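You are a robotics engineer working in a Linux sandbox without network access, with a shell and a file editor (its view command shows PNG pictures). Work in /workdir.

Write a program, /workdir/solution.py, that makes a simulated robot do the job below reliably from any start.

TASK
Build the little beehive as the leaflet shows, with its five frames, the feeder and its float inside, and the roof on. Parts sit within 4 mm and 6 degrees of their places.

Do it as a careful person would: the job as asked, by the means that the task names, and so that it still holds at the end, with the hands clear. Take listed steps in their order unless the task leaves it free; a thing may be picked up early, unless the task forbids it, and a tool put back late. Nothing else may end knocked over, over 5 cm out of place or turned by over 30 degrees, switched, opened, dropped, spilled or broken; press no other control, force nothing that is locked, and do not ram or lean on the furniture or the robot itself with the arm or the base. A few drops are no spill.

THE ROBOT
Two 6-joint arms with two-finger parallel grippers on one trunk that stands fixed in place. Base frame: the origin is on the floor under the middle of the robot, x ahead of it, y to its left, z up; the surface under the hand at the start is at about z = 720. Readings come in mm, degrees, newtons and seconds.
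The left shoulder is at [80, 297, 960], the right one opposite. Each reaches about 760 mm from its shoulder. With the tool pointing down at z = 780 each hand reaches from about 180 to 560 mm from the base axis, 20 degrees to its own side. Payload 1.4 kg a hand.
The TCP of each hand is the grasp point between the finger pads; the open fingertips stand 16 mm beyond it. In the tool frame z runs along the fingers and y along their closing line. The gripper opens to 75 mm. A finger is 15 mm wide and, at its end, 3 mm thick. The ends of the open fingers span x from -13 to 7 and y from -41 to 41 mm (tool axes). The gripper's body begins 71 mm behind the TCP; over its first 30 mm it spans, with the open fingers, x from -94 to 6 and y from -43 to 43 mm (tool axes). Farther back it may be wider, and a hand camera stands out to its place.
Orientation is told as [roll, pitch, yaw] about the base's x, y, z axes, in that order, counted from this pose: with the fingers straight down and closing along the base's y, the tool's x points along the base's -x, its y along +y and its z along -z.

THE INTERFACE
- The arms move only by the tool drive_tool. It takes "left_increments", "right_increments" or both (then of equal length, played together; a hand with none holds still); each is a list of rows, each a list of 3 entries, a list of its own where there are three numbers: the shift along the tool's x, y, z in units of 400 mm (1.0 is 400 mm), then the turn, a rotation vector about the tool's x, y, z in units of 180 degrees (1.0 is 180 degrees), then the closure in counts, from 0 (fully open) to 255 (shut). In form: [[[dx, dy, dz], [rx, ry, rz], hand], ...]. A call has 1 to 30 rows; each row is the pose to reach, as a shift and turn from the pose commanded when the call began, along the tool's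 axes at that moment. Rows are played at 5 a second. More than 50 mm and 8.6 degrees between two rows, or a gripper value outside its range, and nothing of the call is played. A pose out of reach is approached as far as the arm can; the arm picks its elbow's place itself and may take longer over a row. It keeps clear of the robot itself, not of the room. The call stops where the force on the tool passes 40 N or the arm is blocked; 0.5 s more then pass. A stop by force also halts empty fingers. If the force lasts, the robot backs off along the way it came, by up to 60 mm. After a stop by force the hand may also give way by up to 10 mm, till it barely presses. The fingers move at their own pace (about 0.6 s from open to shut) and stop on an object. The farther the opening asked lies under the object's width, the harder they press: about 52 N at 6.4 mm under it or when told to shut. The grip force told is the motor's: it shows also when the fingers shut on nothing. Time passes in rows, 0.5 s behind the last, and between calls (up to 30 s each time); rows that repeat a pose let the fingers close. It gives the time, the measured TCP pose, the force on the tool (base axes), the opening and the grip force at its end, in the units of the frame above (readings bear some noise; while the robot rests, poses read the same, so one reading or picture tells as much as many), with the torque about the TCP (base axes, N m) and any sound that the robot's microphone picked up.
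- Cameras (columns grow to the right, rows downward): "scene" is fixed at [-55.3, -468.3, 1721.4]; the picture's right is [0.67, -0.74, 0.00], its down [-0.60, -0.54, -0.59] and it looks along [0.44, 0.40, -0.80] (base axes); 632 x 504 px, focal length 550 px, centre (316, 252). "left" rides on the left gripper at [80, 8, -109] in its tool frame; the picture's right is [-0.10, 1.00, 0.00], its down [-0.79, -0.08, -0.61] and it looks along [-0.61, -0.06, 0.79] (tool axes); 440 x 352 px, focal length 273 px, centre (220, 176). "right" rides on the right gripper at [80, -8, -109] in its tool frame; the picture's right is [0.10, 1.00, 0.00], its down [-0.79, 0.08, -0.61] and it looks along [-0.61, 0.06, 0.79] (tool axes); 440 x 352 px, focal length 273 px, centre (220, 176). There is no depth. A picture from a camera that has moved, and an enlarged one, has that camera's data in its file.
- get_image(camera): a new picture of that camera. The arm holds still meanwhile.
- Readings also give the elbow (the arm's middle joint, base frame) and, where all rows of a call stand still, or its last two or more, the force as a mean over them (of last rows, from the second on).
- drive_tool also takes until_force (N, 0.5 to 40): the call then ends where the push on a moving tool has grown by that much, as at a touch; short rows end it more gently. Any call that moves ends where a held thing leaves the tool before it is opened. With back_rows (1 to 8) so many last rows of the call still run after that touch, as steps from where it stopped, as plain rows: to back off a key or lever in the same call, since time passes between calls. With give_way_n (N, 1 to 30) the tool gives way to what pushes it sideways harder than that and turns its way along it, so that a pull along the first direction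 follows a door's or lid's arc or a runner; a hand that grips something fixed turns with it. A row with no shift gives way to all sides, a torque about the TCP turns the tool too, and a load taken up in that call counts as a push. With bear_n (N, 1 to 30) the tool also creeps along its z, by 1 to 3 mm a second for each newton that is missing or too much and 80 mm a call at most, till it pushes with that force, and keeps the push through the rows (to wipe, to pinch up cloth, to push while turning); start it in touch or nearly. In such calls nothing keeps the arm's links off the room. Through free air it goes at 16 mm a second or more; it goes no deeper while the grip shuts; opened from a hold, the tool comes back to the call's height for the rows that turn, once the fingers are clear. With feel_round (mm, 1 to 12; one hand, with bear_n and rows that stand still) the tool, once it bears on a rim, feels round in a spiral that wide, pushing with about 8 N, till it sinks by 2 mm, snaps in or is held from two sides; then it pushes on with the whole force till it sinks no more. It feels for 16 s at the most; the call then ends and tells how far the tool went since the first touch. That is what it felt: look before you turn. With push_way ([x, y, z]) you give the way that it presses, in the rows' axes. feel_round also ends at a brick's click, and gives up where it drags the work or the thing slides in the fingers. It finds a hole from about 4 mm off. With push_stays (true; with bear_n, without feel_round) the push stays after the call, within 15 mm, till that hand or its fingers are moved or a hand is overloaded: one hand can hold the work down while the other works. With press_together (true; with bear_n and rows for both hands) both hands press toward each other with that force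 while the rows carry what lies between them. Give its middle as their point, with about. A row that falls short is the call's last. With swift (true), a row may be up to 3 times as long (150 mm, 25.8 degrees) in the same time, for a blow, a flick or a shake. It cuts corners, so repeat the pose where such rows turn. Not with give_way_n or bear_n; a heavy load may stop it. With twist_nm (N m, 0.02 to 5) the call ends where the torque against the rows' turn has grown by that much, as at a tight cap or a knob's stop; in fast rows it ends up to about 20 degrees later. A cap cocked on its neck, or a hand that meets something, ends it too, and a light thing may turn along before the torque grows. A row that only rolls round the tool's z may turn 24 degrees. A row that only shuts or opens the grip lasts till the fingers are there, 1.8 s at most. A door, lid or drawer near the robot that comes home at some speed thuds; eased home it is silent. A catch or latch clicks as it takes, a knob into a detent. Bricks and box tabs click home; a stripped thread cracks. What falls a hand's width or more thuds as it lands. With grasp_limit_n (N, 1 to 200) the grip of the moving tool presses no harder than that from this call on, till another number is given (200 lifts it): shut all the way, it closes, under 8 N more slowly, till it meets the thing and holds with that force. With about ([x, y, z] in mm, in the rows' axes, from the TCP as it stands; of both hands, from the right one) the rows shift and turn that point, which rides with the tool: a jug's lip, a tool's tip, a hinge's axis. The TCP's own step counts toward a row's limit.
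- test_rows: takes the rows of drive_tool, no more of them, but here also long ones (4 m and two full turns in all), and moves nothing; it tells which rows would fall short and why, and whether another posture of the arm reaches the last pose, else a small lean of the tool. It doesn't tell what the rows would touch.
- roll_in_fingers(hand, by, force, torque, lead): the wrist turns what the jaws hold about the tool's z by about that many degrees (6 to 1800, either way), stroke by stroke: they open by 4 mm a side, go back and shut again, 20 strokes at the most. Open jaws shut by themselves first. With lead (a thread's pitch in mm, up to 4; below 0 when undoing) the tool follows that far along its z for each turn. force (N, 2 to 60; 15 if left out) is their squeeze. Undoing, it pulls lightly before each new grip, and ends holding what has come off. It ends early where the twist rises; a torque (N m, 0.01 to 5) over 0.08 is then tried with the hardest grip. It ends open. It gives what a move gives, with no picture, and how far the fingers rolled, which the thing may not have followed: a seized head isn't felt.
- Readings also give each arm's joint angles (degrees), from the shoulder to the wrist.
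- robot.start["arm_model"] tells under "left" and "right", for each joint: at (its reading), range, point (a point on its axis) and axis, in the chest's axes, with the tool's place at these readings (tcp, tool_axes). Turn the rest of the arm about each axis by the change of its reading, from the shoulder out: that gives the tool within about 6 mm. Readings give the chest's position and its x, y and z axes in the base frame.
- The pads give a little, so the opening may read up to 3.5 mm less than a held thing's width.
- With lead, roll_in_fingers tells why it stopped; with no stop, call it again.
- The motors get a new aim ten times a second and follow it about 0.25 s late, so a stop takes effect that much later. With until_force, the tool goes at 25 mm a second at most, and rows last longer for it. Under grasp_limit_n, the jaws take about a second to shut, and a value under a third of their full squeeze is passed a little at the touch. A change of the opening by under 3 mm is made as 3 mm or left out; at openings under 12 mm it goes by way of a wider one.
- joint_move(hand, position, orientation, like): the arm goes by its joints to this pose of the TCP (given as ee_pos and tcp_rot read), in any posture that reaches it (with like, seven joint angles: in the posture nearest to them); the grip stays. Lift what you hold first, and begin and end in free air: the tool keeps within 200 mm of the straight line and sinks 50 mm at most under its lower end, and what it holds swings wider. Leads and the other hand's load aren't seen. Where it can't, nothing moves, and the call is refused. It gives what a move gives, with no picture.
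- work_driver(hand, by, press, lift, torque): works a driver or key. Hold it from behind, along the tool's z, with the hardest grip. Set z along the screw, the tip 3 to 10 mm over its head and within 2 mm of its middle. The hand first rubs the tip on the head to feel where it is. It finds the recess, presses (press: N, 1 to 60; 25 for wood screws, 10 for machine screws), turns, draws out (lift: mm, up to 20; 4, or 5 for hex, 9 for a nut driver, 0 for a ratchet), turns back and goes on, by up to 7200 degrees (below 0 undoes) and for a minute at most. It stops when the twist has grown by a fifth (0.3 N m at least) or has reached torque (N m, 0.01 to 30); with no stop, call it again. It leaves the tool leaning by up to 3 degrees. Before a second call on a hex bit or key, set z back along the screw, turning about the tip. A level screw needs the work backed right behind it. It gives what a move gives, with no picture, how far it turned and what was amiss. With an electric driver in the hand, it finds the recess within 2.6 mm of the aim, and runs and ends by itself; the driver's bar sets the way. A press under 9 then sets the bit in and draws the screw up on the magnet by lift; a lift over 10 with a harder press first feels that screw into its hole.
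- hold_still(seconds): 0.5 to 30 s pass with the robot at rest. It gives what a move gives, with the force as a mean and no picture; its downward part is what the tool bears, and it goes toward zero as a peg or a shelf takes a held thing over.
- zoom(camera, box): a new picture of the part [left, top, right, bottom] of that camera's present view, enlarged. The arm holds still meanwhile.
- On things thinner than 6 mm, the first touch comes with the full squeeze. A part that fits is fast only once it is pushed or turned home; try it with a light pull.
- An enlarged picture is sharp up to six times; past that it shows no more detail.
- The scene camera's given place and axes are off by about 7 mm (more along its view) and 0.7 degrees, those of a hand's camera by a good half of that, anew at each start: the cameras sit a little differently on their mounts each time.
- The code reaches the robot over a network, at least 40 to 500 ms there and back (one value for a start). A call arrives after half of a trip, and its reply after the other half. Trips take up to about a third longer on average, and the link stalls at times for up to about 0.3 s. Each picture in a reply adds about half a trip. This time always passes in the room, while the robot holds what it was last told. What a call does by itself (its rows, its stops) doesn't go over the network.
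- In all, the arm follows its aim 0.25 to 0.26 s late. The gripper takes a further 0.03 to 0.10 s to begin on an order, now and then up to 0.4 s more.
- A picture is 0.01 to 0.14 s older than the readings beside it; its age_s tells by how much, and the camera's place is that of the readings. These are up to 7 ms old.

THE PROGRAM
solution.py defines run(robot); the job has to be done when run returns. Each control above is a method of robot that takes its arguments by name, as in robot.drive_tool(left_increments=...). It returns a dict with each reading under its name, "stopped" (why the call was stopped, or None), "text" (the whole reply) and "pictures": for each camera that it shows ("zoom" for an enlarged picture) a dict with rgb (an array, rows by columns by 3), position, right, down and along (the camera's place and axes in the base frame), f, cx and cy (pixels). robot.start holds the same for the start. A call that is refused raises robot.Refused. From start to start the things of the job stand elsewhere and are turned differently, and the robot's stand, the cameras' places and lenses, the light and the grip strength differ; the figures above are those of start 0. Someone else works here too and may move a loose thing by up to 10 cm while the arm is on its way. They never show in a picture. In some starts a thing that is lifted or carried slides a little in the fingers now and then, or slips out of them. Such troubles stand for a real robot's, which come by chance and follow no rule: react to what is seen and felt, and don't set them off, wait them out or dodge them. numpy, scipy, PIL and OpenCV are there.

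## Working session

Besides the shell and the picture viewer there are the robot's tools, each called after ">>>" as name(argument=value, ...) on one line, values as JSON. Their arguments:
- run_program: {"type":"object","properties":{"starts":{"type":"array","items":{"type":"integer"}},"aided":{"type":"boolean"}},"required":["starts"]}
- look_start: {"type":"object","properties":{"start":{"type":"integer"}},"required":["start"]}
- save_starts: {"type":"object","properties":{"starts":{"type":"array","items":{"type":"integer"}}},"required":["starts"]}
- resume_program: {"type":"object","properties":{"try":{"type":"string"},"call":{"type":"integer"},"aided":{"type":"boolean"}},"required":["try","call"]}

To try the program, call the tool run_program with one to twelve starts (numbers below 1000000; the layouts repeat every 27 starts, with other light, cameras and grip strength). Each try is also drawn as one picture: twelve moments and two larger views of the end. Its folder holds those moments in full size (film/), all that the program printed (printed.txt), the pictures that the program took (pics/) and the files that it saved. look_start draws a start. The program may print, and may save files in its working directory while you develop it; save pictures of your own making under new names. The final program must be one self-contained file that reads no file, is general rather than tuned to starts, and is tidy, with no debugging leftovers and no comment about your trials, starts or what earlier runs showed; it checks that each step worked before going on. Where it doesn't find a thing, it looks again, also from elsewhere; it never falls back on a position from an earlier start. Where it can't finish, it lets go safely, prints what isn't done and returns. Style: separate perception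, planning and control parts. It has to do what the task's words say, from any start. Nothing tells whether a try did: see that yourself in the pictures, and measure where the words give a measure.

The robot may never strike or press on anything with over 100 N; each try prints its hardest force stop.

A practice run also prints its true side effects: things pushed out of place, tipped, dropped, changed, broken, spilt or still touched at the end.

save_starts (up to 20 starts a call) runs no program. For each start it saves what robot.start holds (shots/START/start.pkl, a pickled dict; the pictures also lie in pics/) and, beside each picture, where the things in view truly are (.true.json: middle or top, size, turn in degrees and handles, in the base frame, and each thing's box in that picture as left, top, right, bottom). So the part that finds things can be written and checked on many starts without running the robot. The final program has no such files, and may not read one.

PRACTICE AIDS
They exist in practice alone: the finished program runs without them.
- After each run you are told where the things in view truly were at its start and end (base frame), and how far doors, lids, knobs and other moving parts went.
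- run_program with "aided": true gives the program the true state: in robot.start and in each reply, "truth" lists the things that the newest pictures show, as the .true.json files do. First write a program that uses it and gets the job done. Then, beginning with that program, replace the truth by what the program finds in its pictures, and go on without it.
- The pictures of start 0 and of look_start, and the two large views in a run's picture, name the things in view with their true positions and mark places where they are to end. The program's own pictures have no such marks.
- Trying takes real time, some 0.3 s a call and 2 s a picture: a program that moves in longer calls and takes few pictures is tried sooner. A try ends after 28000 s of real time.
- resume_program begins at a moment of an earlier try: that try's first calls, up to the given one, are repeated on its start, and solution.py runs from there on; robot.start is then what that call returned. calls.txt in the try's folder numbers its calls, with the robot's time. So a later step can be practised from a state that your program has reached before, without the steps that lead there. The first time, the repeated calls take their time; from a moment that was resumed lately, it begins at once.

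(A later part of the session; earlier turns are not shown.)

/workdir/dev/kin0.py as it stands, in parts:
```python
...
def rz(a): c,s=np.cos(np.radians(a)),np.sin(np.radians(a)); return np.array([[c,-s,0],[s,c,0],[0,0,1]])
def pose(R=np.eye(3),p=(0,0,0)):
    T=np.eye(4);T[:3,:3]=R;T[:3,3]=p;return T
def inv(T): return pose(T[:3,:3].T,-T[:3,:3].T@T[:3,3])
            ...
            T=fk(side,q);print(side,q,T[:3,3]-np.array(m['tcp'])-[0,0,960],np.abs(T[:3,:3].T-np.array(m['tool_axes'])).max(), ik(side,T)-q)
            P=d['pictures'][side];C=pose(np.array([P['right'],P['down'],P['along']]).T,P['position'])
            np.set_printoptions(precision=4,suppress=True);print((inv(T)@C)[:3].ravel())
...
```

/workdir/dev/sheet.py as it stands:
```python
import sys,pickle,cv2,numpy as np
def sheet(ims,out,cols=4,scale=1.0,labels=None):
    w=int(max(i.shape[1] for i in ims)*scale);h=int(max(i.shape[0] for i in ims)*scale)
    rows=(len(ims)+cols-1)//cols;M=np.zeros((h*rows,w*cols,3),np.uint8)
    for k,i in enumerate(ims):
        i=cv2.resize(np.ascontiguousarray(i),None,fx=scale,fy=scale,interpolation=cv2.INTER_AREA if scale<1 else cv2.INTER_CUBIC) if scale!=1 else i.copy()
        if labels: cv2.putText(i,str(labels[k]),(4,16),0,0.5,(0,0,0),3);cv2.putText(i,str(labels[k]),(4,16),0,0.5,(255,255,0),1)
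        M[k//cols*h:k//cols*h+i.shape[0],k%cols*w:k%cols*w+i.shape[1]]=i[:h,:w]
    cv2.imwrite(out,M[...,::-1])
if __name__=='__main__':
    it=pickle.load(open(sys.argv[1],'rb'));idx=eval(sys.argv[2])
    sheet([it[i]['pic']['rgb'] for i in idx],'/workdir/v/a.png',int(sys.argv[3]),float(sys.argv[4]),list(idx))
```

View /workdir/v/a.png

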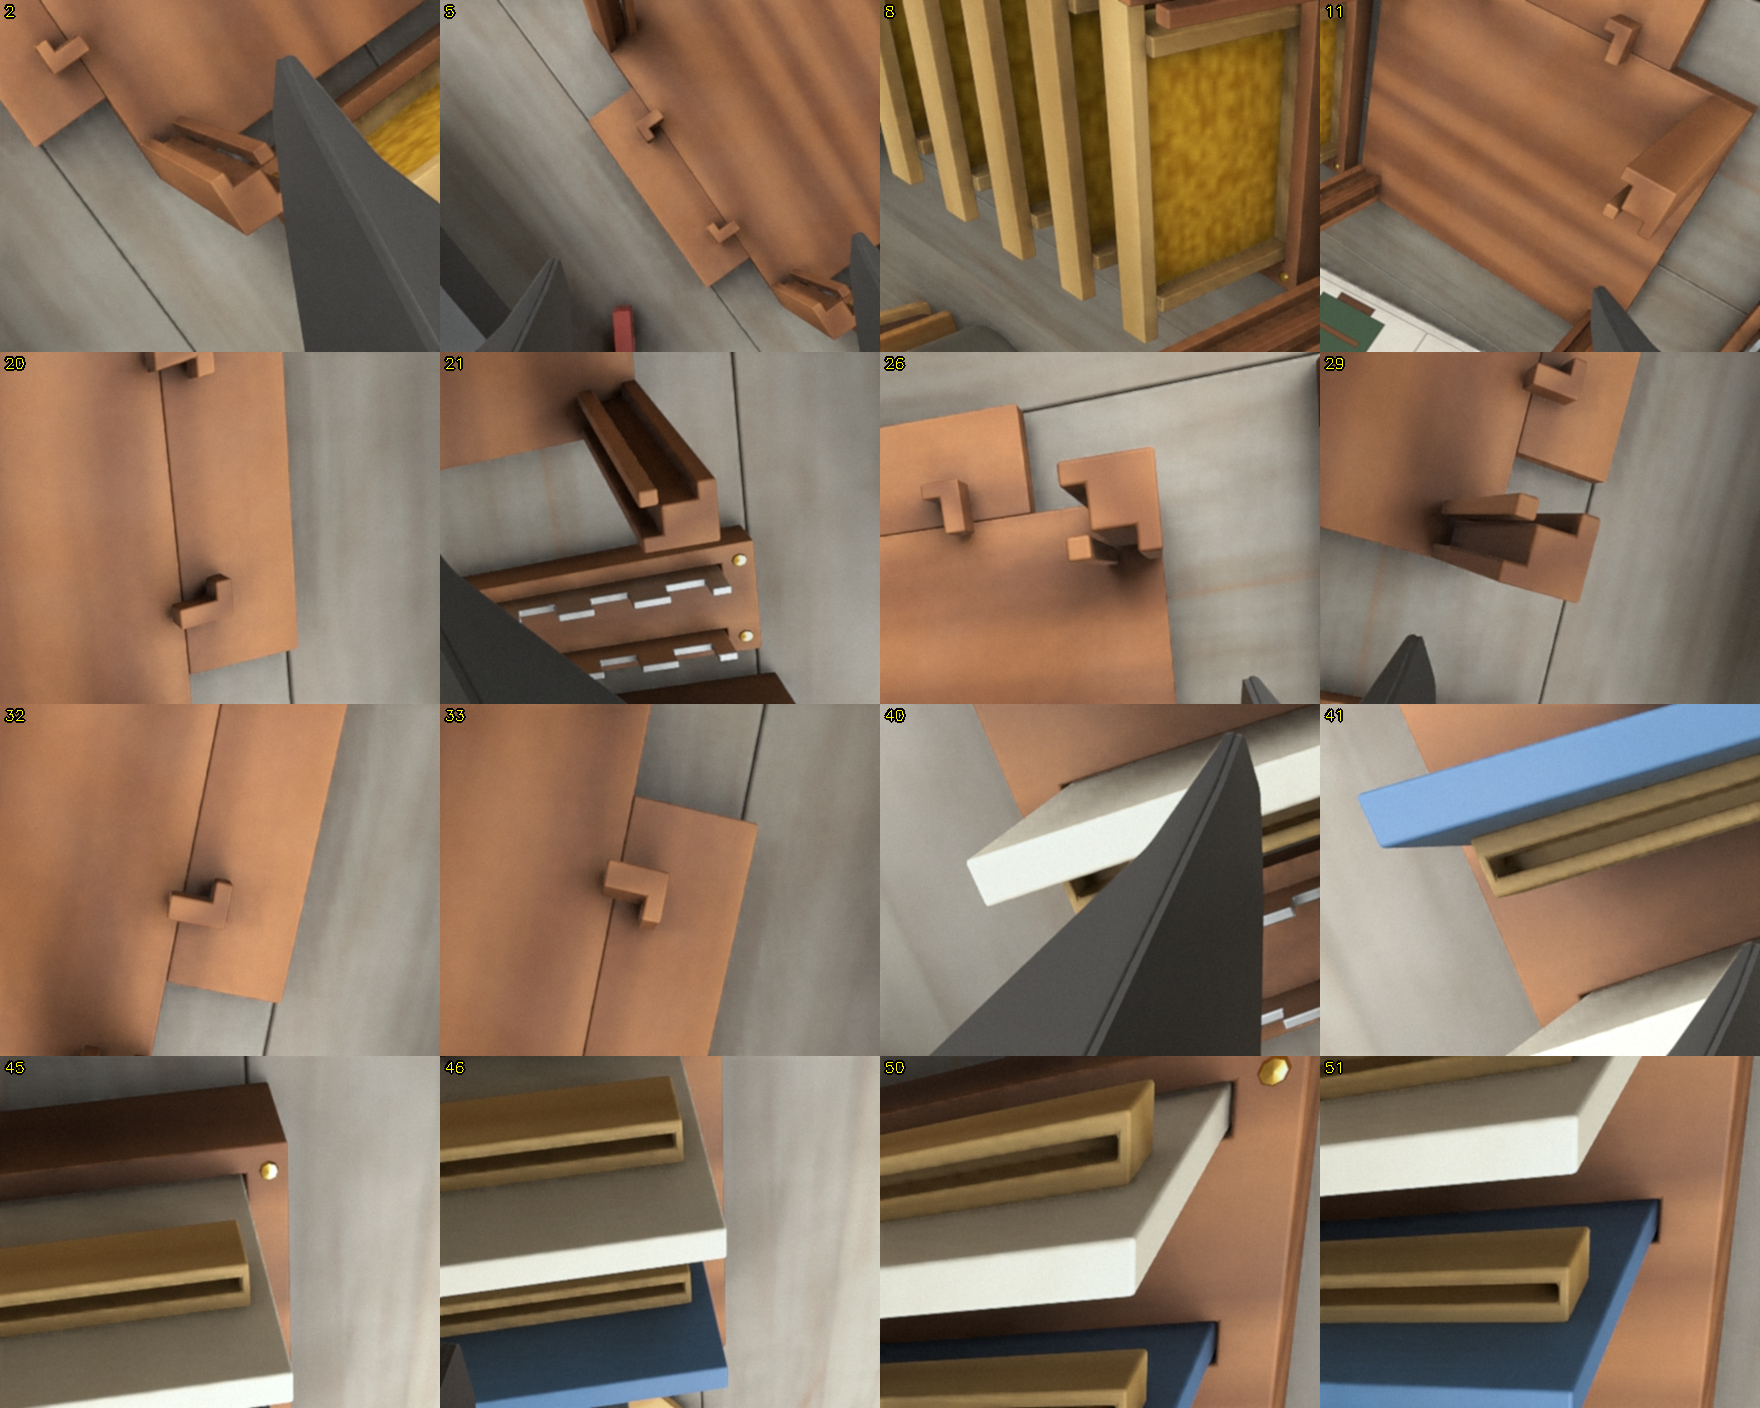

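```bash
cd /workdir/dev; cat > pgeo.py <<'EOF'
"parametric geometry for measuring"
import numpy as np
P=dict(fx=117,fy=87,ft=15,ph=130,pb=17,lip=5,lipl=24,pin0=18,pin1=24,lbx=65,lby=125,lbt=15,
 hx0=41,hx1=47,hxl=33,hy0=83,hy1=96,hy2=101,hz=31,
 ew=69,wt=5,wh=115,lw=99,lx=93,lz0=60,lz1=85,ly=18,sy0=9,sy1=15,sx=91,sz=70,
 rx=90,rt=2,rh=30,rb=18,pitch=30,notch=8,
 bx=69,by=7,bz0=85,bz1=93,sbx0=48,sbx1=56,sby=10,sbz=83,cy=4,
 dx=56,dy=11,dz=93,dw=2,dly=7,dlz0=85,dlz1=93,
 wrx=113,wry0=14,wry1=142,wrz=35,wrs=8, rrx=104,rry0=14,rry1=47,rrz=18, frx=70,fry0=22,fry1=222,frz=22,
 cx=116,cyy=86,cz0=6,cz1=12,cbx0=43,cbx1=57,cby=50,cbz=28,
 ox=126,oy=96,oz=50,ohx=80,ohy=7,ohz=68,
 ex=40,ey=6,ez=30,enx=10,enz=8,ux=48,uy=6,uz=12)
def box(x0,x1,y0,y1,z0,z1,m): return (min(x0,x1),min(y0,y1),z0,max(x0,x1),max(y0,y1),z1,m)
def shapes(P):
    g=type('G',(),P);S={}
    B=[box(-g.fx,g.fx,-g.fy,g.fy,0,g.ft,'wood'),box(-g.lbx,g.lbx,-g.lby,-g.fy,0,g.lbt,'wood')]
    for a in (1,-1):
        for b in (1,-1):
            for x0,x1,y0,y1 in ((0,g.pb,0,g.pb),(g.pb,g.lipl,0,g.lip),(0,g.lip,g.pb,g.lipl),(g.pin0,g.pin1,g.pin0,g.pin1)):
                B.append(box(a*(g.fx-x0),a*(g.fx-x1),b*(g.fy-y0),b*(g.fy-y1),g.ft,g.ph,'wood'))
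        B+=[box(a*g.hx0,a*g.hx1,-g.hy0,-g.hy2,g.ft,g.hz,'wood'),box(a*g.hxl,a*g.hx0,-g.hy1,-g.hy2,g.ft,g.hz,'wood')]
    S['floor']=B
    S['end']=[box(-g.ew,g.ew,-g.wt,g.wt,0,g.wh,'white')]
    L=[box(-g.lx,g.lx,-g.sy0,-g.wt,g.lz0,g.lz1,'pine'),box(-g.lx,g.lx,-g.ly,-g.sy1,g.lz0,g.lz1,'pine'),box(-g.sx,g.sx,-g.sy1,-g.sy0,g.lz0,g.sz,'pine')]+[box(a*g.sx,a*g.lx,-g.sy1,-g.sy0,g.lz0,g.lz1,'pine') for a in (1,-1)]
    S['back']=[box(-g.lw,g.lw,-g.wt,g.wt,0,g.wh,'white')]+L
    S['front']=[box(-g.lw,g.lw,-g.wt,g.wt,0,g.wh,'blue')]+L
    S['runner']=[box(-g.rx,g.rx,-g.rt,g.rt,0,g.rb,'steel')]+[box(max(-g.rx,(k-.5)*g.pitch+g.notch),min(g.rx,(k+.5)*g.pitch-g.notch),-g.rt,g.rt,g.rb,g.rh,'steel') for k in range(-3,4)]
    S['frame']=[box(-g.bx,g.bx,-g.by,g.by,g.bz0,g.bz1,'pine'),box(-g.sbx0,g.sbx0,-g.cy,g.cy,0,g.bz0,'comb')]+[box(a*g.sbx0,a*g.sbx1,-g.sby,g.sby,0,g.sbz,'pine') for a in (1,-1)]
    S['feeder']=[box(-g.dx+g.dw,g.dx-g.dw,-g.dy+g.dw,g.dy-g.dw,0,2,'green')]
    for a in (1,-1):
        S['feeder']+=[box(-g.dx,g.dx,a*g.dy,a*(g.dy-g.dw),0,g.dz,'green'),box(a*g.dx,a*(g.dx-g.dw),-g.dy+g.dw,g.dy-g.dw,0,g.dz,'green'),box(a*g.dx,a*g.bx,-g.dly,g.dly,g.dlz0,g.dlz1,'green')]
    S['wrack']=[box(-g.wrx,g.wrx,-g.wry0,g.wry1,0,g.wrz,'wood')]
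    S['rrack']=[box(-g.rrx,g.rrx,-g.rry0,g.rry1,0,g.rrz,'wood')]
    S['frack']=[box(-g.frx,g.frx,g.fry0,-g.fry1,0,g.frz,'wood')]
    S['crown']=[box(-g.cx,g.cx,-g.cyy,g.cyy,g.cz0,g.cz1,'ply')]+[box(a*g.cbx0,a*g.cbx1,-g.cby,g.cby,g.cz1,g.cbz,'wood') for a in (1,-1)]
    S['roof']=[box(-g.ox,g.ox,-g.oy,g.oy,0,g.oz,'felt'),box(-g.ohx,g.ohx,-g.ohy,g.ohy,g.oz,g.ohz,'wood')]
    S['block']=[box(-g.ex,g.ex,-g.ey,g.ey,g.enz,g.ez,'red')]+[box(a*g.enx,a*g.ex,-g.ey,g.ey,0,g.enz,'red') for a in (1,-1)]
    S['float']=[box(-g.ux,g.ux,-g.uy,g.uy,0,g.uz,'pine')]
    return S
EOF
cat > meas.py <<'EOF'
import pickle,cv2,json,glob,numpy as np
from kin0 import *
import pgeo
from sheet import sheet
COL=dict(table=(165,160,150),wood=(185,120,80),white=(225,222,205),blue=(80,125,180),pine=(205,170,100),comb=(170,125,25),green=(60,140,75),felt=(95,135,95),ply=(220,170,85),red=(190,55,45),steel=(160,155,150),cork=(215,160,100))
MATS=list(COL)
class Shape:
    def __init__(s,B,step=3):
        s.set(B);rows=[];seen=set()
        for b in range(len(B)):
            for ax in range(3):
                u,v=[k for k in range(3) if k!=ax];L=s.hi[b,ax]-s.lo[b,ax];n=max(1,int(round(L/step)))
                for su in (0,1):
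                    for sv in (0,1):
                        f=np.zeros((n,3));f[:,ax]=(np.arange(n)+.5)/n;f[:,u]=su;f[:,v]=sv
                        p=s.lo[b]+f*(s.hi[b]-s.lo[b]);U=np.eye(3)[u]*(2*su-1);V=np.eye(3)[v]*(2*sv-1)
                        occ=lambda q:((q[:,None]>s.lo)&(q[:,None]<s.hi)).all(2).any(1)
                        a,c,d=occ(p+.1*(U-V)),occ(p+.1*(V-U)),occ(p+.1*(U+V))
                        for i in range(n):
                            if not(a[i] or c[i] or d[i]): rows.append((b,*f[i],*np.eye(3)[ax],*U,*V,1,b*12+ax*4+su*2+sv))
                            elif d[i] and a[i] and not c[i]: rows.append((b,*f[i],*np.eye(3)[ax],*(-U),*V,0,b*12+ax*4+su*2+sv))
                            elif d[i] and c[i] and not a[i]: rows.append((b,*f[i],*np.eye(3)[ax],*U,*(-V),0,b*12+ax*4+su*2+sv))
        r=np.array(rows);s.b=r[:,0].astype(int);s.f=r[:,1:4];s.t=r[:,4:7];s.n1=r[:,7:10];s.n2=r[:,10:13];s.cvx=r[:,13]>0;s.seg=r[:,14].astype(int)
    def set(s,B):
        s.lo=np.array([b[:3] for b in B],float);s.hi=np.array([b[3:6] for b in B],float);s.mat=np.array([MATS.index(b[6]) for b in B])
    @property
    def p(s): return s.lo[s.b]+s.f*(s.hi[s.b]-s.lo[s.b])
def cast(bodies,o,d):
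    t=np.where(d[:,2]<-1e-3,(720-o[2])/np.minimum(d[:,2],-1e-3),1e5);m=np.zeros(len(d),int)
    for S,T in bodies:
        ol=T[:3,:3].T@(o-T[:3,3]);iv=1/(d@T[:3,:3]+1e-12)
        a,b=(S.lo.min(0)-ol)*iv,(S.hi.max(0)-ol)*iv
        k=np.nonzero((np.minimum(a,b).max(1)<np.maximum(a,b).min(1))&(np.maximum(a,b).min(1)>0))[0]
        if not len(k): continue
        a,b=(S.lo-ol)[None]*iv[k,None],(S.hi-ol)[None]*iv[k,None]
        n,f=np.minimum(a,b).max(2),np.maximum(a,b).min(2);n[(n>f)|(n<0)]=1e9
        j=n.argmin(1);n=n.min(1);h=n<t[k];t[k[h]]=n[h];m[k[h]]=S.mat[j[h]]
    return t,m
def world(start,SH):
    th={}
    for f in glob.glob(f'/workdir/shots/{start}/pics/*.true.json'):
        for t in json.load(open(f))['things']: th.setdefault(t['name'],set()).add((*t['centre'],t['yaw']))
    W={};x,y=min(th['notched runner'],key=lambda c:c[1])[:2]
    c=list(th['hive floor'])[0];W['floor']=('floor',pose(rz(c[3]),(c[0],c[1],720))@pose(p=(0,19,0)))
    for n,s,dy in (('run0','runner',0),('run1','runner',33),('back','back',83),('front','front',136),('end0','end',173),('end1','end',210)): W[n]=(s,pose(p=(x,y+dy,728)))
    for k in range(6): W[f'fr{k}']=('frame' if k<5 else 'feeder',pose(p=(x+30,y-342-40*k,728)))
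    W['wrack']=('wrack',pose(p=(x,y+83,720)));W['rrack']=('rrack',pose(p=(x,y,720)));W['frack']=('frack',pose(p=(x+30,y-342,720)))
    for n,s,e in (('crown board','crown',0),('hive roof','roof',0),('entrance block','block',0),('feeder float','float',90)):
        if n in th: c=list(th[n])[0];W[s]=(s,pose(rz(c[3]+e),(c[0],c[1],720)))
    return W
def cam(P): return pose(Rot.from_matrix(np.array([P['right'],P['down'],P['along']]).T).as_matrix(),P['position'])
def proj(P,C,X):
    c=(X-C[:3,3])@C[:3,:3];return np.c_[P['cx']+P['f']*c[:,0]/c[:,2],P['cy']+P['f']*c[:,1]/c[:,2]],c[:,2]
def visible(P,C,W,SH):
    bodies=[(SH[s],T) for s,T in W.values()];out=[];h,w=P['rgb'].shape[:2]
    for n,(s,T) in W.items():
        S=SH[s];X=S.p@T[:3,:3].T+T[:3,3];uv,z=proj(P,C,X);d=X-C[:3,3];L=np.linalg.norm(d,axis=1);d/=L[:,None];dl=d@T[:3,:3]
        f1,f2=-(dl*S.n1).sum(1),-(dl*S.n2).sum(1)
        k=(z>20)&(uv>3).all(1)&(uv<(w-3,h-3)).all(1)&np.where(S.cvx,(f1>0)|(f2>0),(f1>0)&(f2>0))&(X[:,2]>719)
        k=np.nonzero(k)[0]
        if len(k):
            t,_=cast(bodies,C[:3,3],d[k]);k=k[t>L[k]-1.0];out.append((n,k,f1[k],f2[k]))
    return out
def overlay(P,C,W,SH,sc=2):
    im=cv2.resize(P['rgb'],None,fx=sc,fy=sc,interpolation=cv2.INTER_CUBIC)
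    for n,k,_,_ in visible(P,C,W,SH):
        s,T=W[n];uv,_=proj(P,C,SH[s].p[k]@T[:3,:3].T+T[:3,3])
        for u,v in uv*sc-.5: cv2.circle(im,(int(u*16),int(v*16)),12,(0,255,255),-1,cv2.LINE_AA,4)
    return im
def chroma(rgb):
    L=np.log(rgb.astype(np.float32)+12);return np.stack([L[...,0]-L[...,1],L[...,2]-L[...,1]],-1)
def coarse(P,C,W,SH,rng=45,sub=2):
    "camera turn that best matches rendered materials"
    im=cv2.resize(P['rgb'],None,fx=1/sub,fy=1/sub,interpolation=cv2.INTER_AREA);ch=chroma(im);h,w=ch.shape[:2];m=rng//sub
    mu=chroma(np.array([COL[k] for k in MATS]));lk=np.exp(-((ch[:,:,None]-mu)**2).sum(3)/(2*.11**2))+.03
    lk=np.log(lk/lk.mean((0,1)));lk[im.max(2)<75]=0
    bodies=[(SH[s],T) for s,T in W.values()];best=None
    u,v=np.meshgrid((np.arange(-m,w+m)+.5)*sub,(np.arange(-m,h+m)+.5)*sub)
    d=np.stack([(u-P['cx'])/P['f'],(v-P['cy'])/P['f'],np.ones_like(u)],-1).reshape(-1,3)
    for it in range(2):
      for roll in ((-6,-3,0,3,6) if it==0 else (-1.5,0,1.5)):
        C2=C@pose(rz(roll));_,mt=cast(bodies,C2[:3,3],d@C2[:3,:3].T);mt=mt.reshape(u.shape)
        sc=sum(cv2.matchTemplate((mt==k).astype(np.float32),lk[...,k].astype(np.float32)*(0.5 if k==0 else 1),cv2.TM_CCORR) for k in np.unique(mt))
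        j=np.unravel_index(sc.argmax(),sc.shape)
        if best is None or sc.max()>best[0]: best=(sc.max(),C2@pose(Rot.from_rotvec([-(j[0]-m)*sub/P['f']/1.1,(j[1]-m)*sub/P['f']/1.2,0]).as_matrix()))
      C=best[1];best=None
    return C
def search(P,C,W,SH,rng,r=0.0):
    "edge matches: list of (name,k,normal2d,found uv,weight)"
    if 'L' not in P: P['L']=cv2.GaussianBlur(P['rgb'].astype(np.float32)**.7*5,(0,0),.8)
    out=[]
    for n,k,f1,f2 in visible(P,C,W,SH):
        if not len(k): continue
        s,T=W[n];S=SH[s];X=S.p[k]@T[:3,:3].T+T[:3,3];uv,_=proj(P,C,X);t=proj(P,C,X+.1*S.t[k]@T[:3,:3].T)[0]-uv;t/=np.linalg.norm(t,axis=1)[:,None];nn=t[:,::-1]*[1,-1]
        o=np.arange(-rng-2,rng+2.01,.5);g=uv[:,None,None]+o[None,:,None,None]*nn[:,None,None]+np.array([-1.5,0,1.5])[None,None,:,None]*t[:,None,None]-.5
        g=g.reshape(len(k),-1,2).astype(np.float32);pr=cv2.remap(P['L'],g[...,0],g[...,1],cv2.INTER_LINEAR,borderMode=cv2.BORDER_REPLICATE).reshape(len(k),len(o),3,3).mean(2)
        G=np.linalg.norm(pr[:,2:]-pr[:,:-2],axis=2);o=o[1:-1]
        pk=(G[:,1:-1]>=G[:,2:])&(G[:,1:-1]>G[:,:-2])&(G[:,1:-1]>4)
        sc=pk*np.sqrt(G[:,1:-1])*np.exp(-o[1:-1]**2/(2*(rng/2)**2));j=sc.argmax(1)+1;i=np.arange(len(k));good=sc.max(1)>0
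        a,b,c=G[i,j-1],G[i,j],G[i,j+1];off=o[j]+.25*(a-c)/(a-2*b+c-1e-9)
        if 'mask' in P: good&=P['mask'][uv[:,1].astype(int),uv[:,0].astype(int)]==0
        out.append((n,k[good],nn[good],(uv+off[:,None]*nn)[good],np.minimum(b/20,1)[good]))
    return out
def step(x): return pose(Rot.from_rotvec(x[3:]/300).as_matrix(),x[:3])
def points(S,k,T,C,r):
    "edge points, rounded with radius r"
    p=S.p[k];d=p-(inv(T)@C)[:3,3];f1,f2=-(d*S.n1[k]).sum(1),-(d*S.n2[k]).sum(1)
    n=np.cross(d,S.t[k]);n/=np.linalg.norm(n,axis=1)[:,None];m=S.n1[k]+S.n2[k];n*=np.sign((n*m).sum(1))[:,None]
    n=np.where(((f1>0)&(f2>0))[:,None],m/2**.5,n);p=p+r*(n-m)*S.cvx[k][:,None]
    return p@T[:3,:3].T+T[:3,3]
def resid(P,C,W,SH,M,r=0.8):
    return np.concatenate([((proj(P,C,points(SH[W[n][0]],k,W[n][1],C,r))[0]-uv)*nn).sum(1) for n,k,nn,uv,w in M]+[[]])
def fitcam(Ps,C,W,SH,rngs=(10,7,5,3,3)):
    C0=C
    for rng in rngs:
        Ms=[search(P,C,W,SH,rng*(1 if i==0 else 1.5)) for i,P in enumerate(Ps)];w0=np.concatenate([m[4] for M in Ms for m in M])
        f=lambda C:np.concatenate([resid(P,C,W,SH,M) for P,M in zip(Ps,Ms)])
        for it in range(3):
            r=f(C);J=np.stack([(f(C@step(e*.05))-r)/.05 for e in np.eye(6)],1);w=w0/(1+(r/(rng/4))**2)
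            C=C@step(-np.linalg.solve(J.T@(J*w[:,None])+np.eye(6)*.5,J.T@(w*r)))
    return C,np.mean(np.abs(r)<1),len(r)
def groups(run):
    it=pickle.load(open(f'/workdir/runs/{run}/rec.pkl','rb'));G=[]
    for x in it:
        if x['side']!='scene':
            im=x['pic']['rgb'].astype(int);x['pic']['mask']=cv2.dilate(cv2.morphologyEx(((im.max(2)-im.min(2)<14)&(im.max(2)<112)).astype(np.uint8),cv2.MORPH_OPEN,np.ones((7,7))),np.ones((9,9)))
        if x['box'] is None: G.append(dict(run=run,side=x['side'],tag=x['tag'],read=x['read'],pics=[],C0=cam(x['pic']),start=int(run.split('start')[1])))
        G[-1]['pics'].append(x['pic'])
    return G,it
if __name__=='__main__':
    np.set_printoptions(precision=1,suppress=True)
    SH={k:Shape(v) for k,v in pgeo.shapes(pgeo.P).items()};ALL=[];WW={}
    for run in ('005_start0','007_start6','006_start5','006_start8','006_start6','006_start1','003_start0')[:6]:
        G,it=groups(run);W=WW.setdefault(G[0]['start'],world(G[0]['start'],SH))
        for x in it:
            for t in x['truth']:
                if t['name']=='hive roof' and 'roof' not in W: W['roof']=('roof',pose(rz(t['yaw']),(*t['centre'][:2],720)));print(t)
        for g in G:
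            C=coarse(g['pics'][0],g['C0'],W,SH,45 if g['side']!='scene' else 16)
            C,a,n=fitcam(g['pics'][:1],C,W,SH,(10,7,5,4));g['C'],a,n=fitcam(g['pics'],C,W,SH,(4,3,3))
            E=inv(g['C0'])@g['C'];print(len(ALL),g['side'],g['tag'],g['C'][:3,3]-g['C0'][:3,3],Rot.from_matrix(E[:3,:3]).as_rotvec(degrees=True),round(a,2),n);ALL.append(g)
    pickle.dump((ALL,WW),open('/workdir/dev/groups.pkl','wb'))
    sheet([overlay(ALL[i]['pics'][0],ALL[i]['C'],WW[ALL[i]['start']],SH) for i in (0,4,11,12,19,29)],'/workdir/v/a.png',3,.72)
EOF
time python3 meas.py
```

```text
{'name': 'hive roof', 'centre': [437.0, -366.0, 754.0], 'size': [254.0, 194.0, 68.0], 'yaw': 111.0, 'tilt': 0, 'foot_top_z': [720.0, 788.0]}
0 left hive [0.4 2.3 5.9] [ 0.7 -1.6  2.1] 0.61 5013
1 left hive [2.6 4.6 5.4] [ 0.4 -2.3  1.7] 0.58 4428
2 left hive [-0.2 -3.   4.8] [ 0.5 -1.   2.5] 0.5 4300
3 left hive [-3.4  2.9  4.6] [ 0.4 -1.9  2.1] 0.66 5041
4 left walls [-6.6 -0.5  3. ] [ 0.1 -2.2  1.5] 0.75 4289
5 left runners [-0.8  1.6  4.7] [ 0.2 -2.3  1.6] 0.61 3901
6 left block [-1.   2.4  5.9] [-0.2 -2.1  1.7] 0.72 1937
7 left cork [1.1 2.5 5.5] [ 0.6 -1.4  2.3] 0.78 1206
8 right frames [-3.9 -1.6  5.6] [ 0.4 -0.3  2.6] 0.69 4889
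9 right float [ 2.6 -0.1  4.9] [ 0.6 -0.7  2.7] 0.63 1607
10 right roof [ 1.7 -0.1 -0. ] [-1.6 -0.8  2.8] 0.7 1664
11 left hive [7.3 0.9 0.2] [-0.  -3.1  0.2] 0.62 5216
12 left hive [-0.2  2.5  5.1] [ 1.  -1.6 -0.9] 0.58 6348
13 left hive [ 7.3  1.5 -1.2] [-1.9 -2.  -0. ] 0.56 5874
14 left hive [-0.5  9.   5. ] [2.5 0.8 1.7] 0.53 5482
15 left post [9.9 5.7 7.1] [ 1.8 -2.5 -0.5] 0.61 3251
16 left post [6.9 1.1 4.4] [2.4 0.8 1.6] 0.48 1874
17 left holder [1.6 1.9 6.4] [1.8 0.9 1.6] 0.55 1823
18 left holder [5.2 6.  3.9] [ 1.6 -1.5  0.1] 0.66 2808
19 left walls [ 7.9  3.4 -5.4] [-3.  -1.4  1.1] 0.73 3796
20 left walls [-0.7 -6.   7.5] [ 2.8 -0.6  2. ] 0.53 3750
21 left walls [-1.3 -1.8  4.1] [ 2.6 -0.7 -0.5] 0.62 4361
22 left walls [ 3.4  1.6 -4.3] [-2.6 -1.4 -0.7] 0.73 4612
23 left runners [-0.8  1.7  7. ] [2.7 0.1 2.5] 0.42 4293
24 left runners [-4.1 -1.5  3.4] [ 2.1 -0.2  3.1] 0.61 4924
25 left runners [4.3 4.6 5.6] [ 1.5 -2.4 -0.4] 0.64 3890
26 left crown [ 4.1  4.3 -2.9] [-1.4 -3.6 -0.1] 0.93 1663
27 left crown [-2.8 -4.8  1.6] [ 3.3 -0.6  0.6] 0.84 1627
28 left crown [-1.   0.2 -4. ] [ 0.1 -3.4 -1.6] 0.85 1639
29 right frames [-2.6 -2.1 -8.9] [-1.3 -0.7  0.7] 0.66 5376
30 right frames [-2.   2.4 -3.6] [-0.7 -0.4  0.3] 0.72 7478
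31 right frames [ 3.1 -0.6 -1.9] [0.1 0.  0.7] 0.69 4992
32 right frames [-3.5 -0.3 -8.4] [-1.2 -0.7  0.5] 0.65 5439
33 right roof [ 8.1  4.  -9.7] [17.6  0.3 -6.2] 0.4 466
34 right roof [-3.8 -6.2  8.5] [-0.6 -1.2  0.2] 0.67 1723
35 right roof [4.5 1.9 1.1] [15.8 16.1  3.7] 0.3 545
36 scene all [3.2 6.1 4.5] [-0.9  0.8 -0.1] 0.69 15967
37 scene all [-3.5 -8.7  2.4] [0.3 0.1 0.3] 0.62 14190
38 scene all [  1.   -6.8 -10.8] [-0.2 -0.1 -0.1] 0.69 19035
39 scene all [ 4.4 -6.2 -0. ] [ 0.3 -0.5 -0.1] 0.65 19594Traceback (most recent call last):
  File "/workdir/dev/meas.py", line 143, in <module>
    sheet([overlay(ALL[i]['pics'][0],ALL[i]['C'],WW[ALL[i]['start']],SH) for i in (0,4,11,12,19,29)],'/workdir/v/a.png',3,.72)
    ~~~~~^^^^^^^^^^^^^^^^^^^^^^^^^^^^^^^^^^^^^^^^^^^^^^^^^^^^^^^^^^^^^^^^^^^^^^^^^^^^^^^^^^^^^^^^^^^^^^^^^^^^^^^^^^^^^^^^^^^^^
  File "/workdir/dev/sheet.py", line 8, in sheet
    M[k//cols*h:k//cols*h+i.shape[0],k%cols*w:k%cols*w+i.shape[1]]=i[:h,:w]
    ~^^^^^^^^^^^^^^^^^^^^^^^^^^^^^^^^^^^^^^^^^^^^^^^^^^^^^^^^^^^^^
ValueError: could not broadcast input array from shape (506,633,3) into shape (507,634,3)

real	1m30.811s
user	1m32.485s
sys	0m1.792s
```

View /workdir/v/a.png

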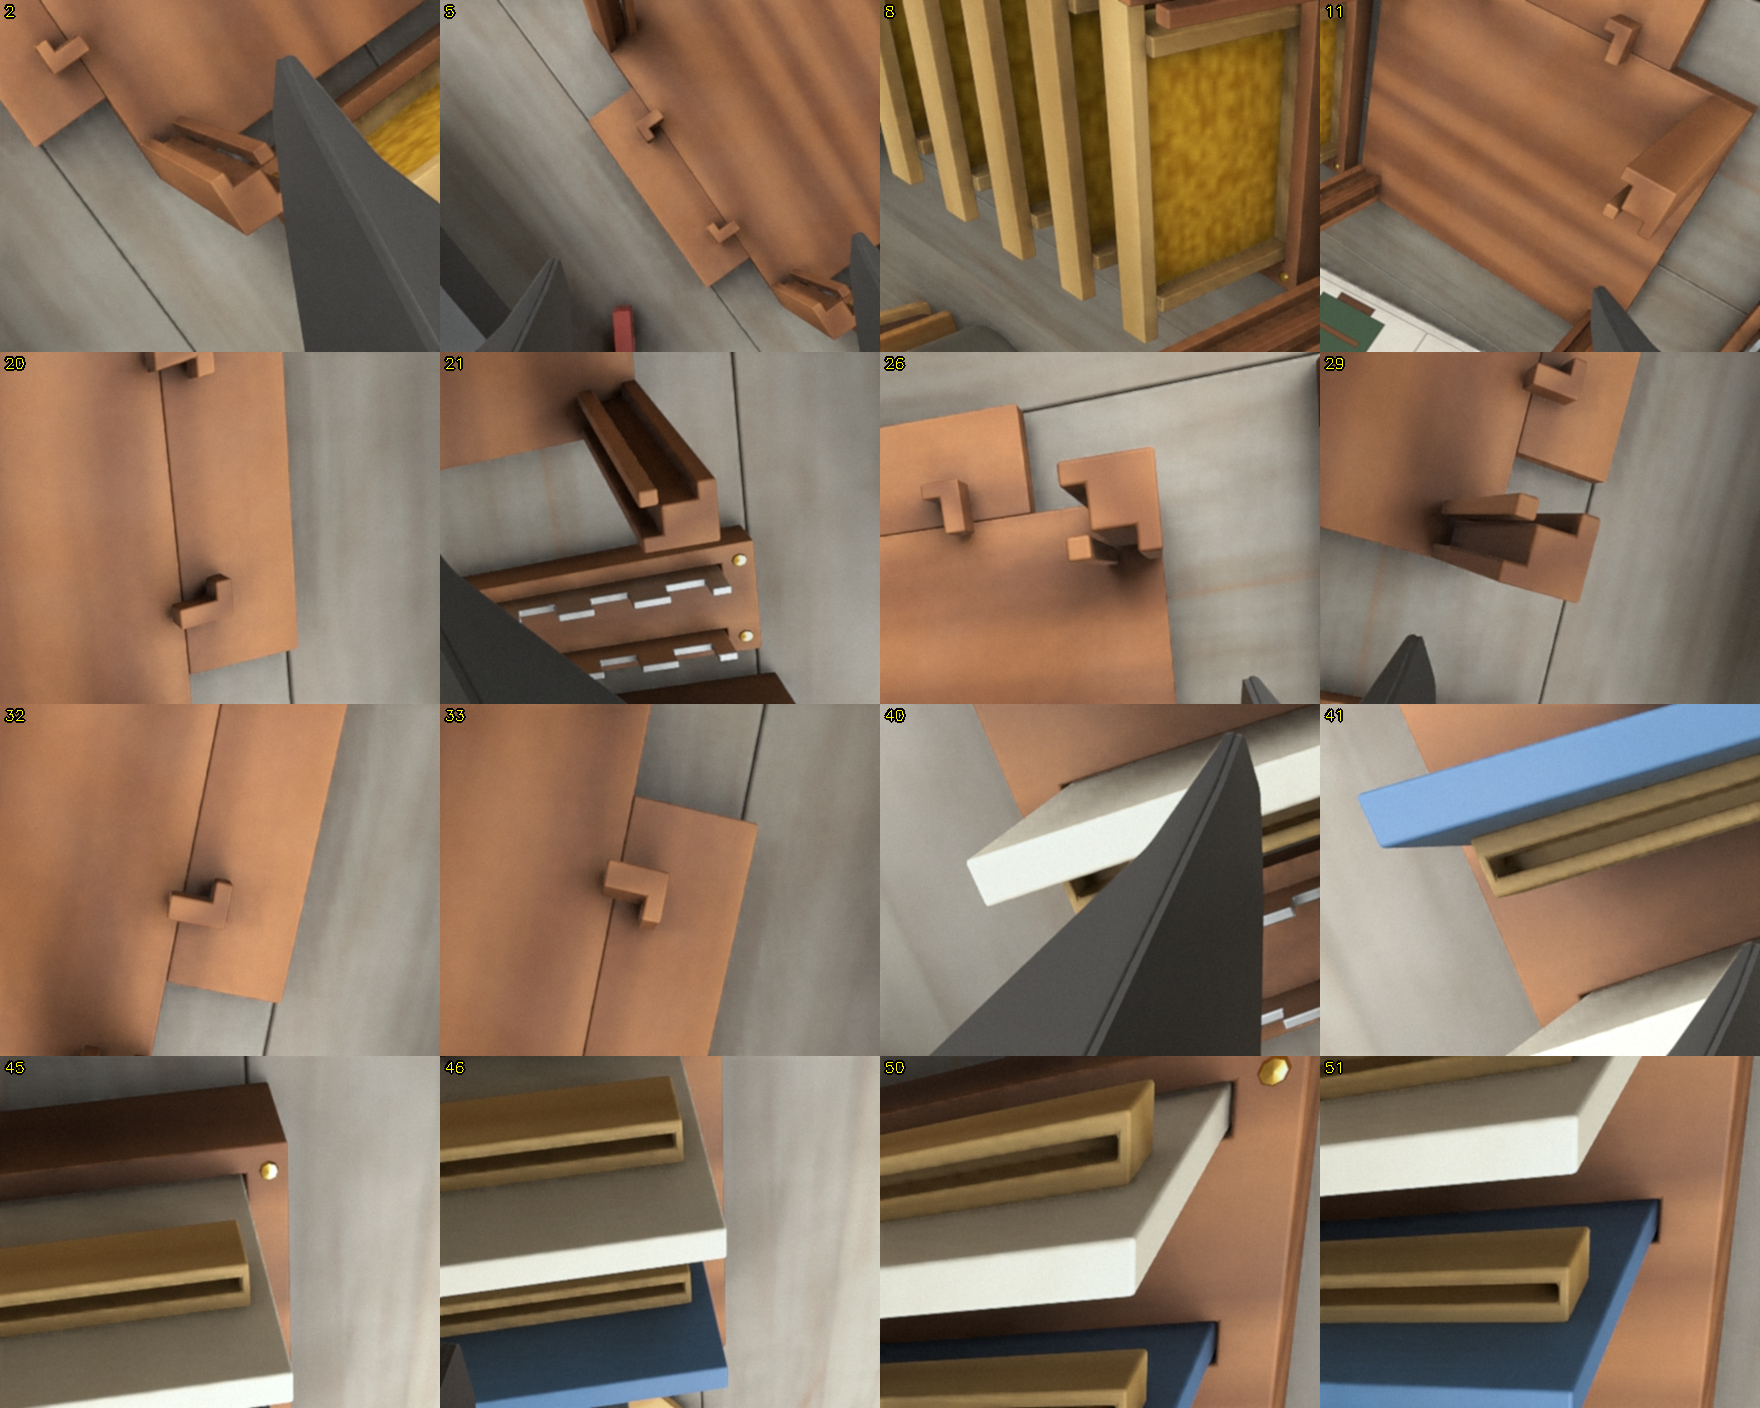

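```bash
cd /workdir/dev; sed -i 's/w=int(max(i.shape\[1\] for i in ims)\*scale);h=int(max(i.shape\[0\] for i in ims)\*scale)/w=round(max(i.shape[1] for i in ims)*scale);h=round(max(i.shape[0] for i in ims)*scale)/' sheet.py
cat > show.py <<'EOF'
import sys
from meas import *
import os
if os.path.exists('P.json'): pgeo.P.update(json.load(open('P.json')))
ALL,WW=pickle.load(open('groups.pkl','rb'));SH={k:Shape(v,2) for k,v in pgeo.shapes(pgeo.P).items()}
L=eval(sys.argv[1])
sheet([cv2.resize(overlay(ALL[i]['pics'][j],ALL[i]['C'],WW[ALL[i]['start']],SH),(880,704),interpolation=cv2.INTER_AREA) for i,j in L],'/workdir/v/a.png',int(sys.argv[2]),float(sys.argv[3]),L)
EOF
python3 show.py "[(0,1),(15,2),(20,1),(23,1),(30,1),(26,1)]" 3 .72
```

```text
(no output)
```

View /workdir/v/a.png

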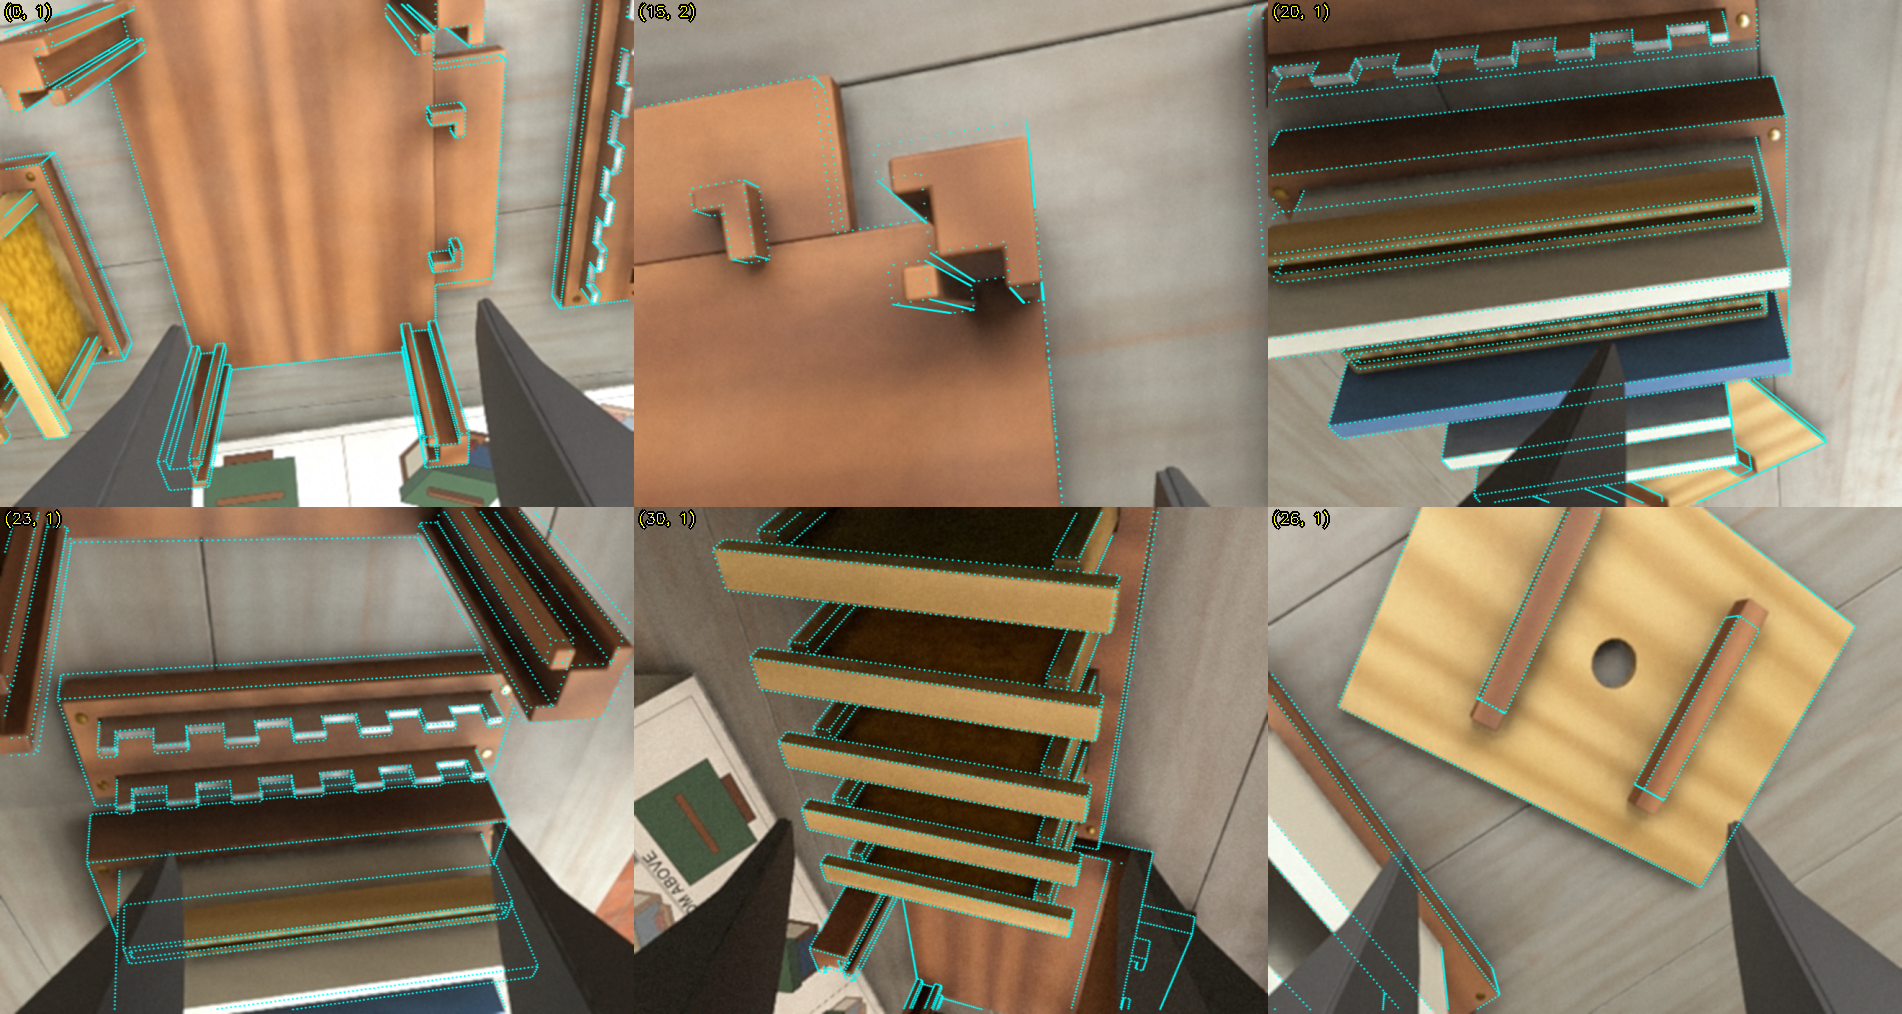

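```bash
cd /workdir/dev; cat > ba.py <<'EOF'
import sys,os
from meas import *
np.set_printoptions(precision=2,suppress=True)
P=pgeo.P
if os.path.exists('P.json'): P.update(json.load(open('P.json')))
P.setdefault('r',0.8)
for a in sys.argv[2:]: k,v=a.split('=');P[k]=float(v)
ALL,WW=pickle.load(open('groups.pkl','rb'))
FIX=set('fx ew wt wh lw rx rh bx bz1 dy dz cx cyy cbz ox oy ohz ex ey ez ux uy uz'.split())
keys=[k for k in P if k not in FIX];use=[i for i in range(len(ALL)) if i not in(33,35)]
objs=[(s,n) for s in WW for n in WW[s]];W0={o:WW[o[0]][o[1]][1].copy() for o in objs}
N=len(keys)+6*len(ALL)+6*len(objs);ci=lambda i:len(keys)+6*i;oi=lambda o:len(keys)+6*len(ALL)+6*objs.index(o)
def topo():
    Q={k:round(v,3) for k,v in P.items()};return {k:Shape(v,3) for k,v in pgeo.shapes(Q).items()}
for rng in eval(sys.argv[1]):
    SH=topo();base={k:S.p for k,S in SH.items()};dP={k:[] for k in SH}
    for key in keys:
        sh=pgeo.shapes({**P,key:P[key]+.01})
        for k,S in SH.items():
            S.set(sh[k]);dP[k].append((S.p-base[k])/.01)
    sh=pgeo.shapes(P)
    for k,S in SH.items(): S.set(sh[k]);dP[k]=np.array(dP[k]).round(1)
    rows=[]
    for i in use:
        g=ALL[i];W=WW[g['start']];C=g['C']
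        for Pc in g['pics']:
            dist=300 if g['side']!='scene' else 1100;ppm=Pc['f']/dist;R=np.clip(rng*ppm,2.5,14)
            for n,k,nn,uv,w in search(Pc,C,W,SH,R):
                if not len(k): continue
                s,T=W[n];S=SH[s];X=points(S,k,T,C,P['r']);f=lambda X,C=C:((proj(Pc,C,X)[0]-uv)*nn).sum(1);r=f(X)
                G=np.stack([(f(X+e*.01)-r)/.01 for e in np.eye(3)],1)
                Gc=G@C[:3,:3];Xc=(X-C[:3,3])@C[:3,:3];Jc=-np.c_[Gc,np.cross(Xc,Gc)/300]
                Go=G@T[:3,:3];Jo=np.c_[Go,np.cross(S.p[k],Go)/300];Jp=np.einsum('pnk,nk->np',dP[s][:,k],Go)
                Jp[:,keys.index('r')]=(f(points(S,k,T,C,P['r']+.01))-r)/.01
                nz=np.nonzero(np.abs(Jp).sum(0)>1e-3)[0]
                rows.append((np.r_[nz,ci(i)+np.arange(6),oi((g['start'],n))+np.arange(6)].astype(int),np.c_[Jp[:,nz],Jc,Jo],r,w,R))
            Pc.pop('L',None)
    x=np.zeros(N)
    for it in range(6):
        H=np.zeros((N,N));b=np.zeros(N)
        for idx,J,r,w,R in rows:
            e=r+J@x[idx];ww=w/(1+(e/max(.6,R/(2+it)))**2)**2;H[np.ix_(idx,idx)]+=J.T@(J*ww[:,None]);b[idx]+=J.T@(ww*r)
        info=np.diag(H).copy();H+=np.eye(N)*.5
        for o in objs:
            s=WW[o[0]][o[1]][0];sg=np.array([.1,.1,1e-3,1e-3,1e-3,1e-3] if 'rack' in s else [1,1,1e-3,1e-3,1e-3,3] if s in('floor','crown','roof','block','float') else [.3,.3,.01,.3,.1,.3])
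            j=oi(o)+np.arange(6);H[j,j]+=10/sg**2
        x=-np.linalg.solve(H,b)
    for j,k in enumerate(keys): P[k]+=x[j]
    for i in use: ALL[i]['C']=ALL[i]['C']@step(x[ci(i):ci(i)+6])
    for o in objs: s,T=WW[o[0]][o[1]];WW[o[0]][o[1]]=(s,T@step(x[oi(o):oi(o)+6]))
    e=np.concatenate([r+J@x[idx] for idx,J,r,w,R in rows]);print(rng,len(e),np.median(np.abs(e)),np.mean(np.abs(e)<1),flush=True)
print(' '.join(f'{k}={P[k]:.2f}'+('?' if info[j]<100 else '') for j,k in enumerate(keys)))
json.dump(P,open('P.json','w'));pickle.dump((ALL,WW),open('groups.pkl','wb'))
for n,(s,T) in WW[6].items(): print(n,T[:3,3],Rot.from_matrix(T[:3,:3]).as_rotvec(degrees=True),end='; ')
EOF
time python3 ba.py "[4,3,3,2,2,1.5]" lbx=70 cby=55 lz0=68 ph=128;  python3 show.py "[(0,1),(15,2),(20,1),(23,1),(30,1),(26,1)]" 3 .72
```

```text
4 204404 0.3404413009005823 0.7840599988258546
3 200152 0.28304251615947396 0.8705833566489468
3 201708 0.2904486131784828 0.8646409661490868
2 203772 0.28088291044372454 0.8780205327522917
2 201627 0.2816659878901057 0.877556081278797
1.5 203893 0.27765150290771695 0.8818694118974167
fy=86.93 ft=14.66 ph=129.68 pb=15.67 lip=5.31 lipl=21.54 pin0=16.34 pin1=21.63 lbx=70.01 lby=125.22 lbt=14.58 hx0=40.58 hx1=47.91 hxl=34.25 hy0=83.47 hy1=95.92 hy2=101.05 hz=30.27 lx=92.53 lz0=68.50 lz1=87.87 ly=17.98 sy0=9.86 sy1=14.24 sx=90.65 sz=66.63? rt=1.75 rb=19.79 pitch=30.05 notch=7.76 by=7.07 bz0=85.54 sbx0=48.12 sbx1=54.80 sby=9.97 sbz=84.60 cy=1.05 dx=54.85 dw=3.04 dly=6.91 dlz0=85.48 dlz1=92.89 wrx=113.02 wry0=13.70 wry1=141.31 wrz=35.46 wrs=11.23? rrx=103.99 rry0=10.50 rry1=43.97 rrz=17.52 frx=68.93 fry0=18.65 fry1=220.36 frz=17.27 cz0=5.97 cz1=11.31 cbx0=43.24 cbx1=56.79 cby=59.79 oz=49.94 ohx=83.50? ohy=8.67 enx=10.17? enz=8.58 r=0.33
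floor [392.16 180.29 720.  ] [ -0.    -0.   -91.21]; run0 [375.08 370.15 727.99] [ 0.01 -0.    0.01]; run1 [374.98 403.16 728.  ] [ 0.01 -0.   -0.02]; back [374.99 453.09 728.  ] [-0.07  0.01  0.01]; front [374.96 506.23 728.  ] [-0.08  0.    0.02]; end0 [375.   543.42 728.  ] [-0.02 -0.    0.03]; end1 [375.18 580.53 728.  ] [0.01 0.   0.05]; fr0 [404.87  27.68 728.  ] [0.   0.   0.04]; fr1 [404.97 -12.27 728.  ] [ 0.01  0.   -0.01]; fr2 [404.98 -52.32 728.  ] [ 0.01  0.   -0.02]; fr3 [404.96 -92.43 728.  ] [-0.04  0.   -0.01]; fr4 [ 404.96 -132.46  728.  ] [-0.02 -0.   -0.  ]; fr5 [ 405.03 -172.49  728.  ] [ 0. -0. -0.]; wrack [375.01 453.09 720.  ] [ 0.  0. -0.]; rrack [375.02 369.99 720.  ] [ 0. -0.  0.]; frack [404.99  28.02 720.  ] [-0.  0. -0.]; crown [369.71 747.21 720.  ] [ 0.   -0.   31.27]; block [186.75 104.31 720.  ] [-0.   -0.   57.06]; float [210.26  -1.4  720.  ] [  0.    -0.   119.16]; 
real	0m30.534s
user	0m32.770s
sys	0m0.516s
```

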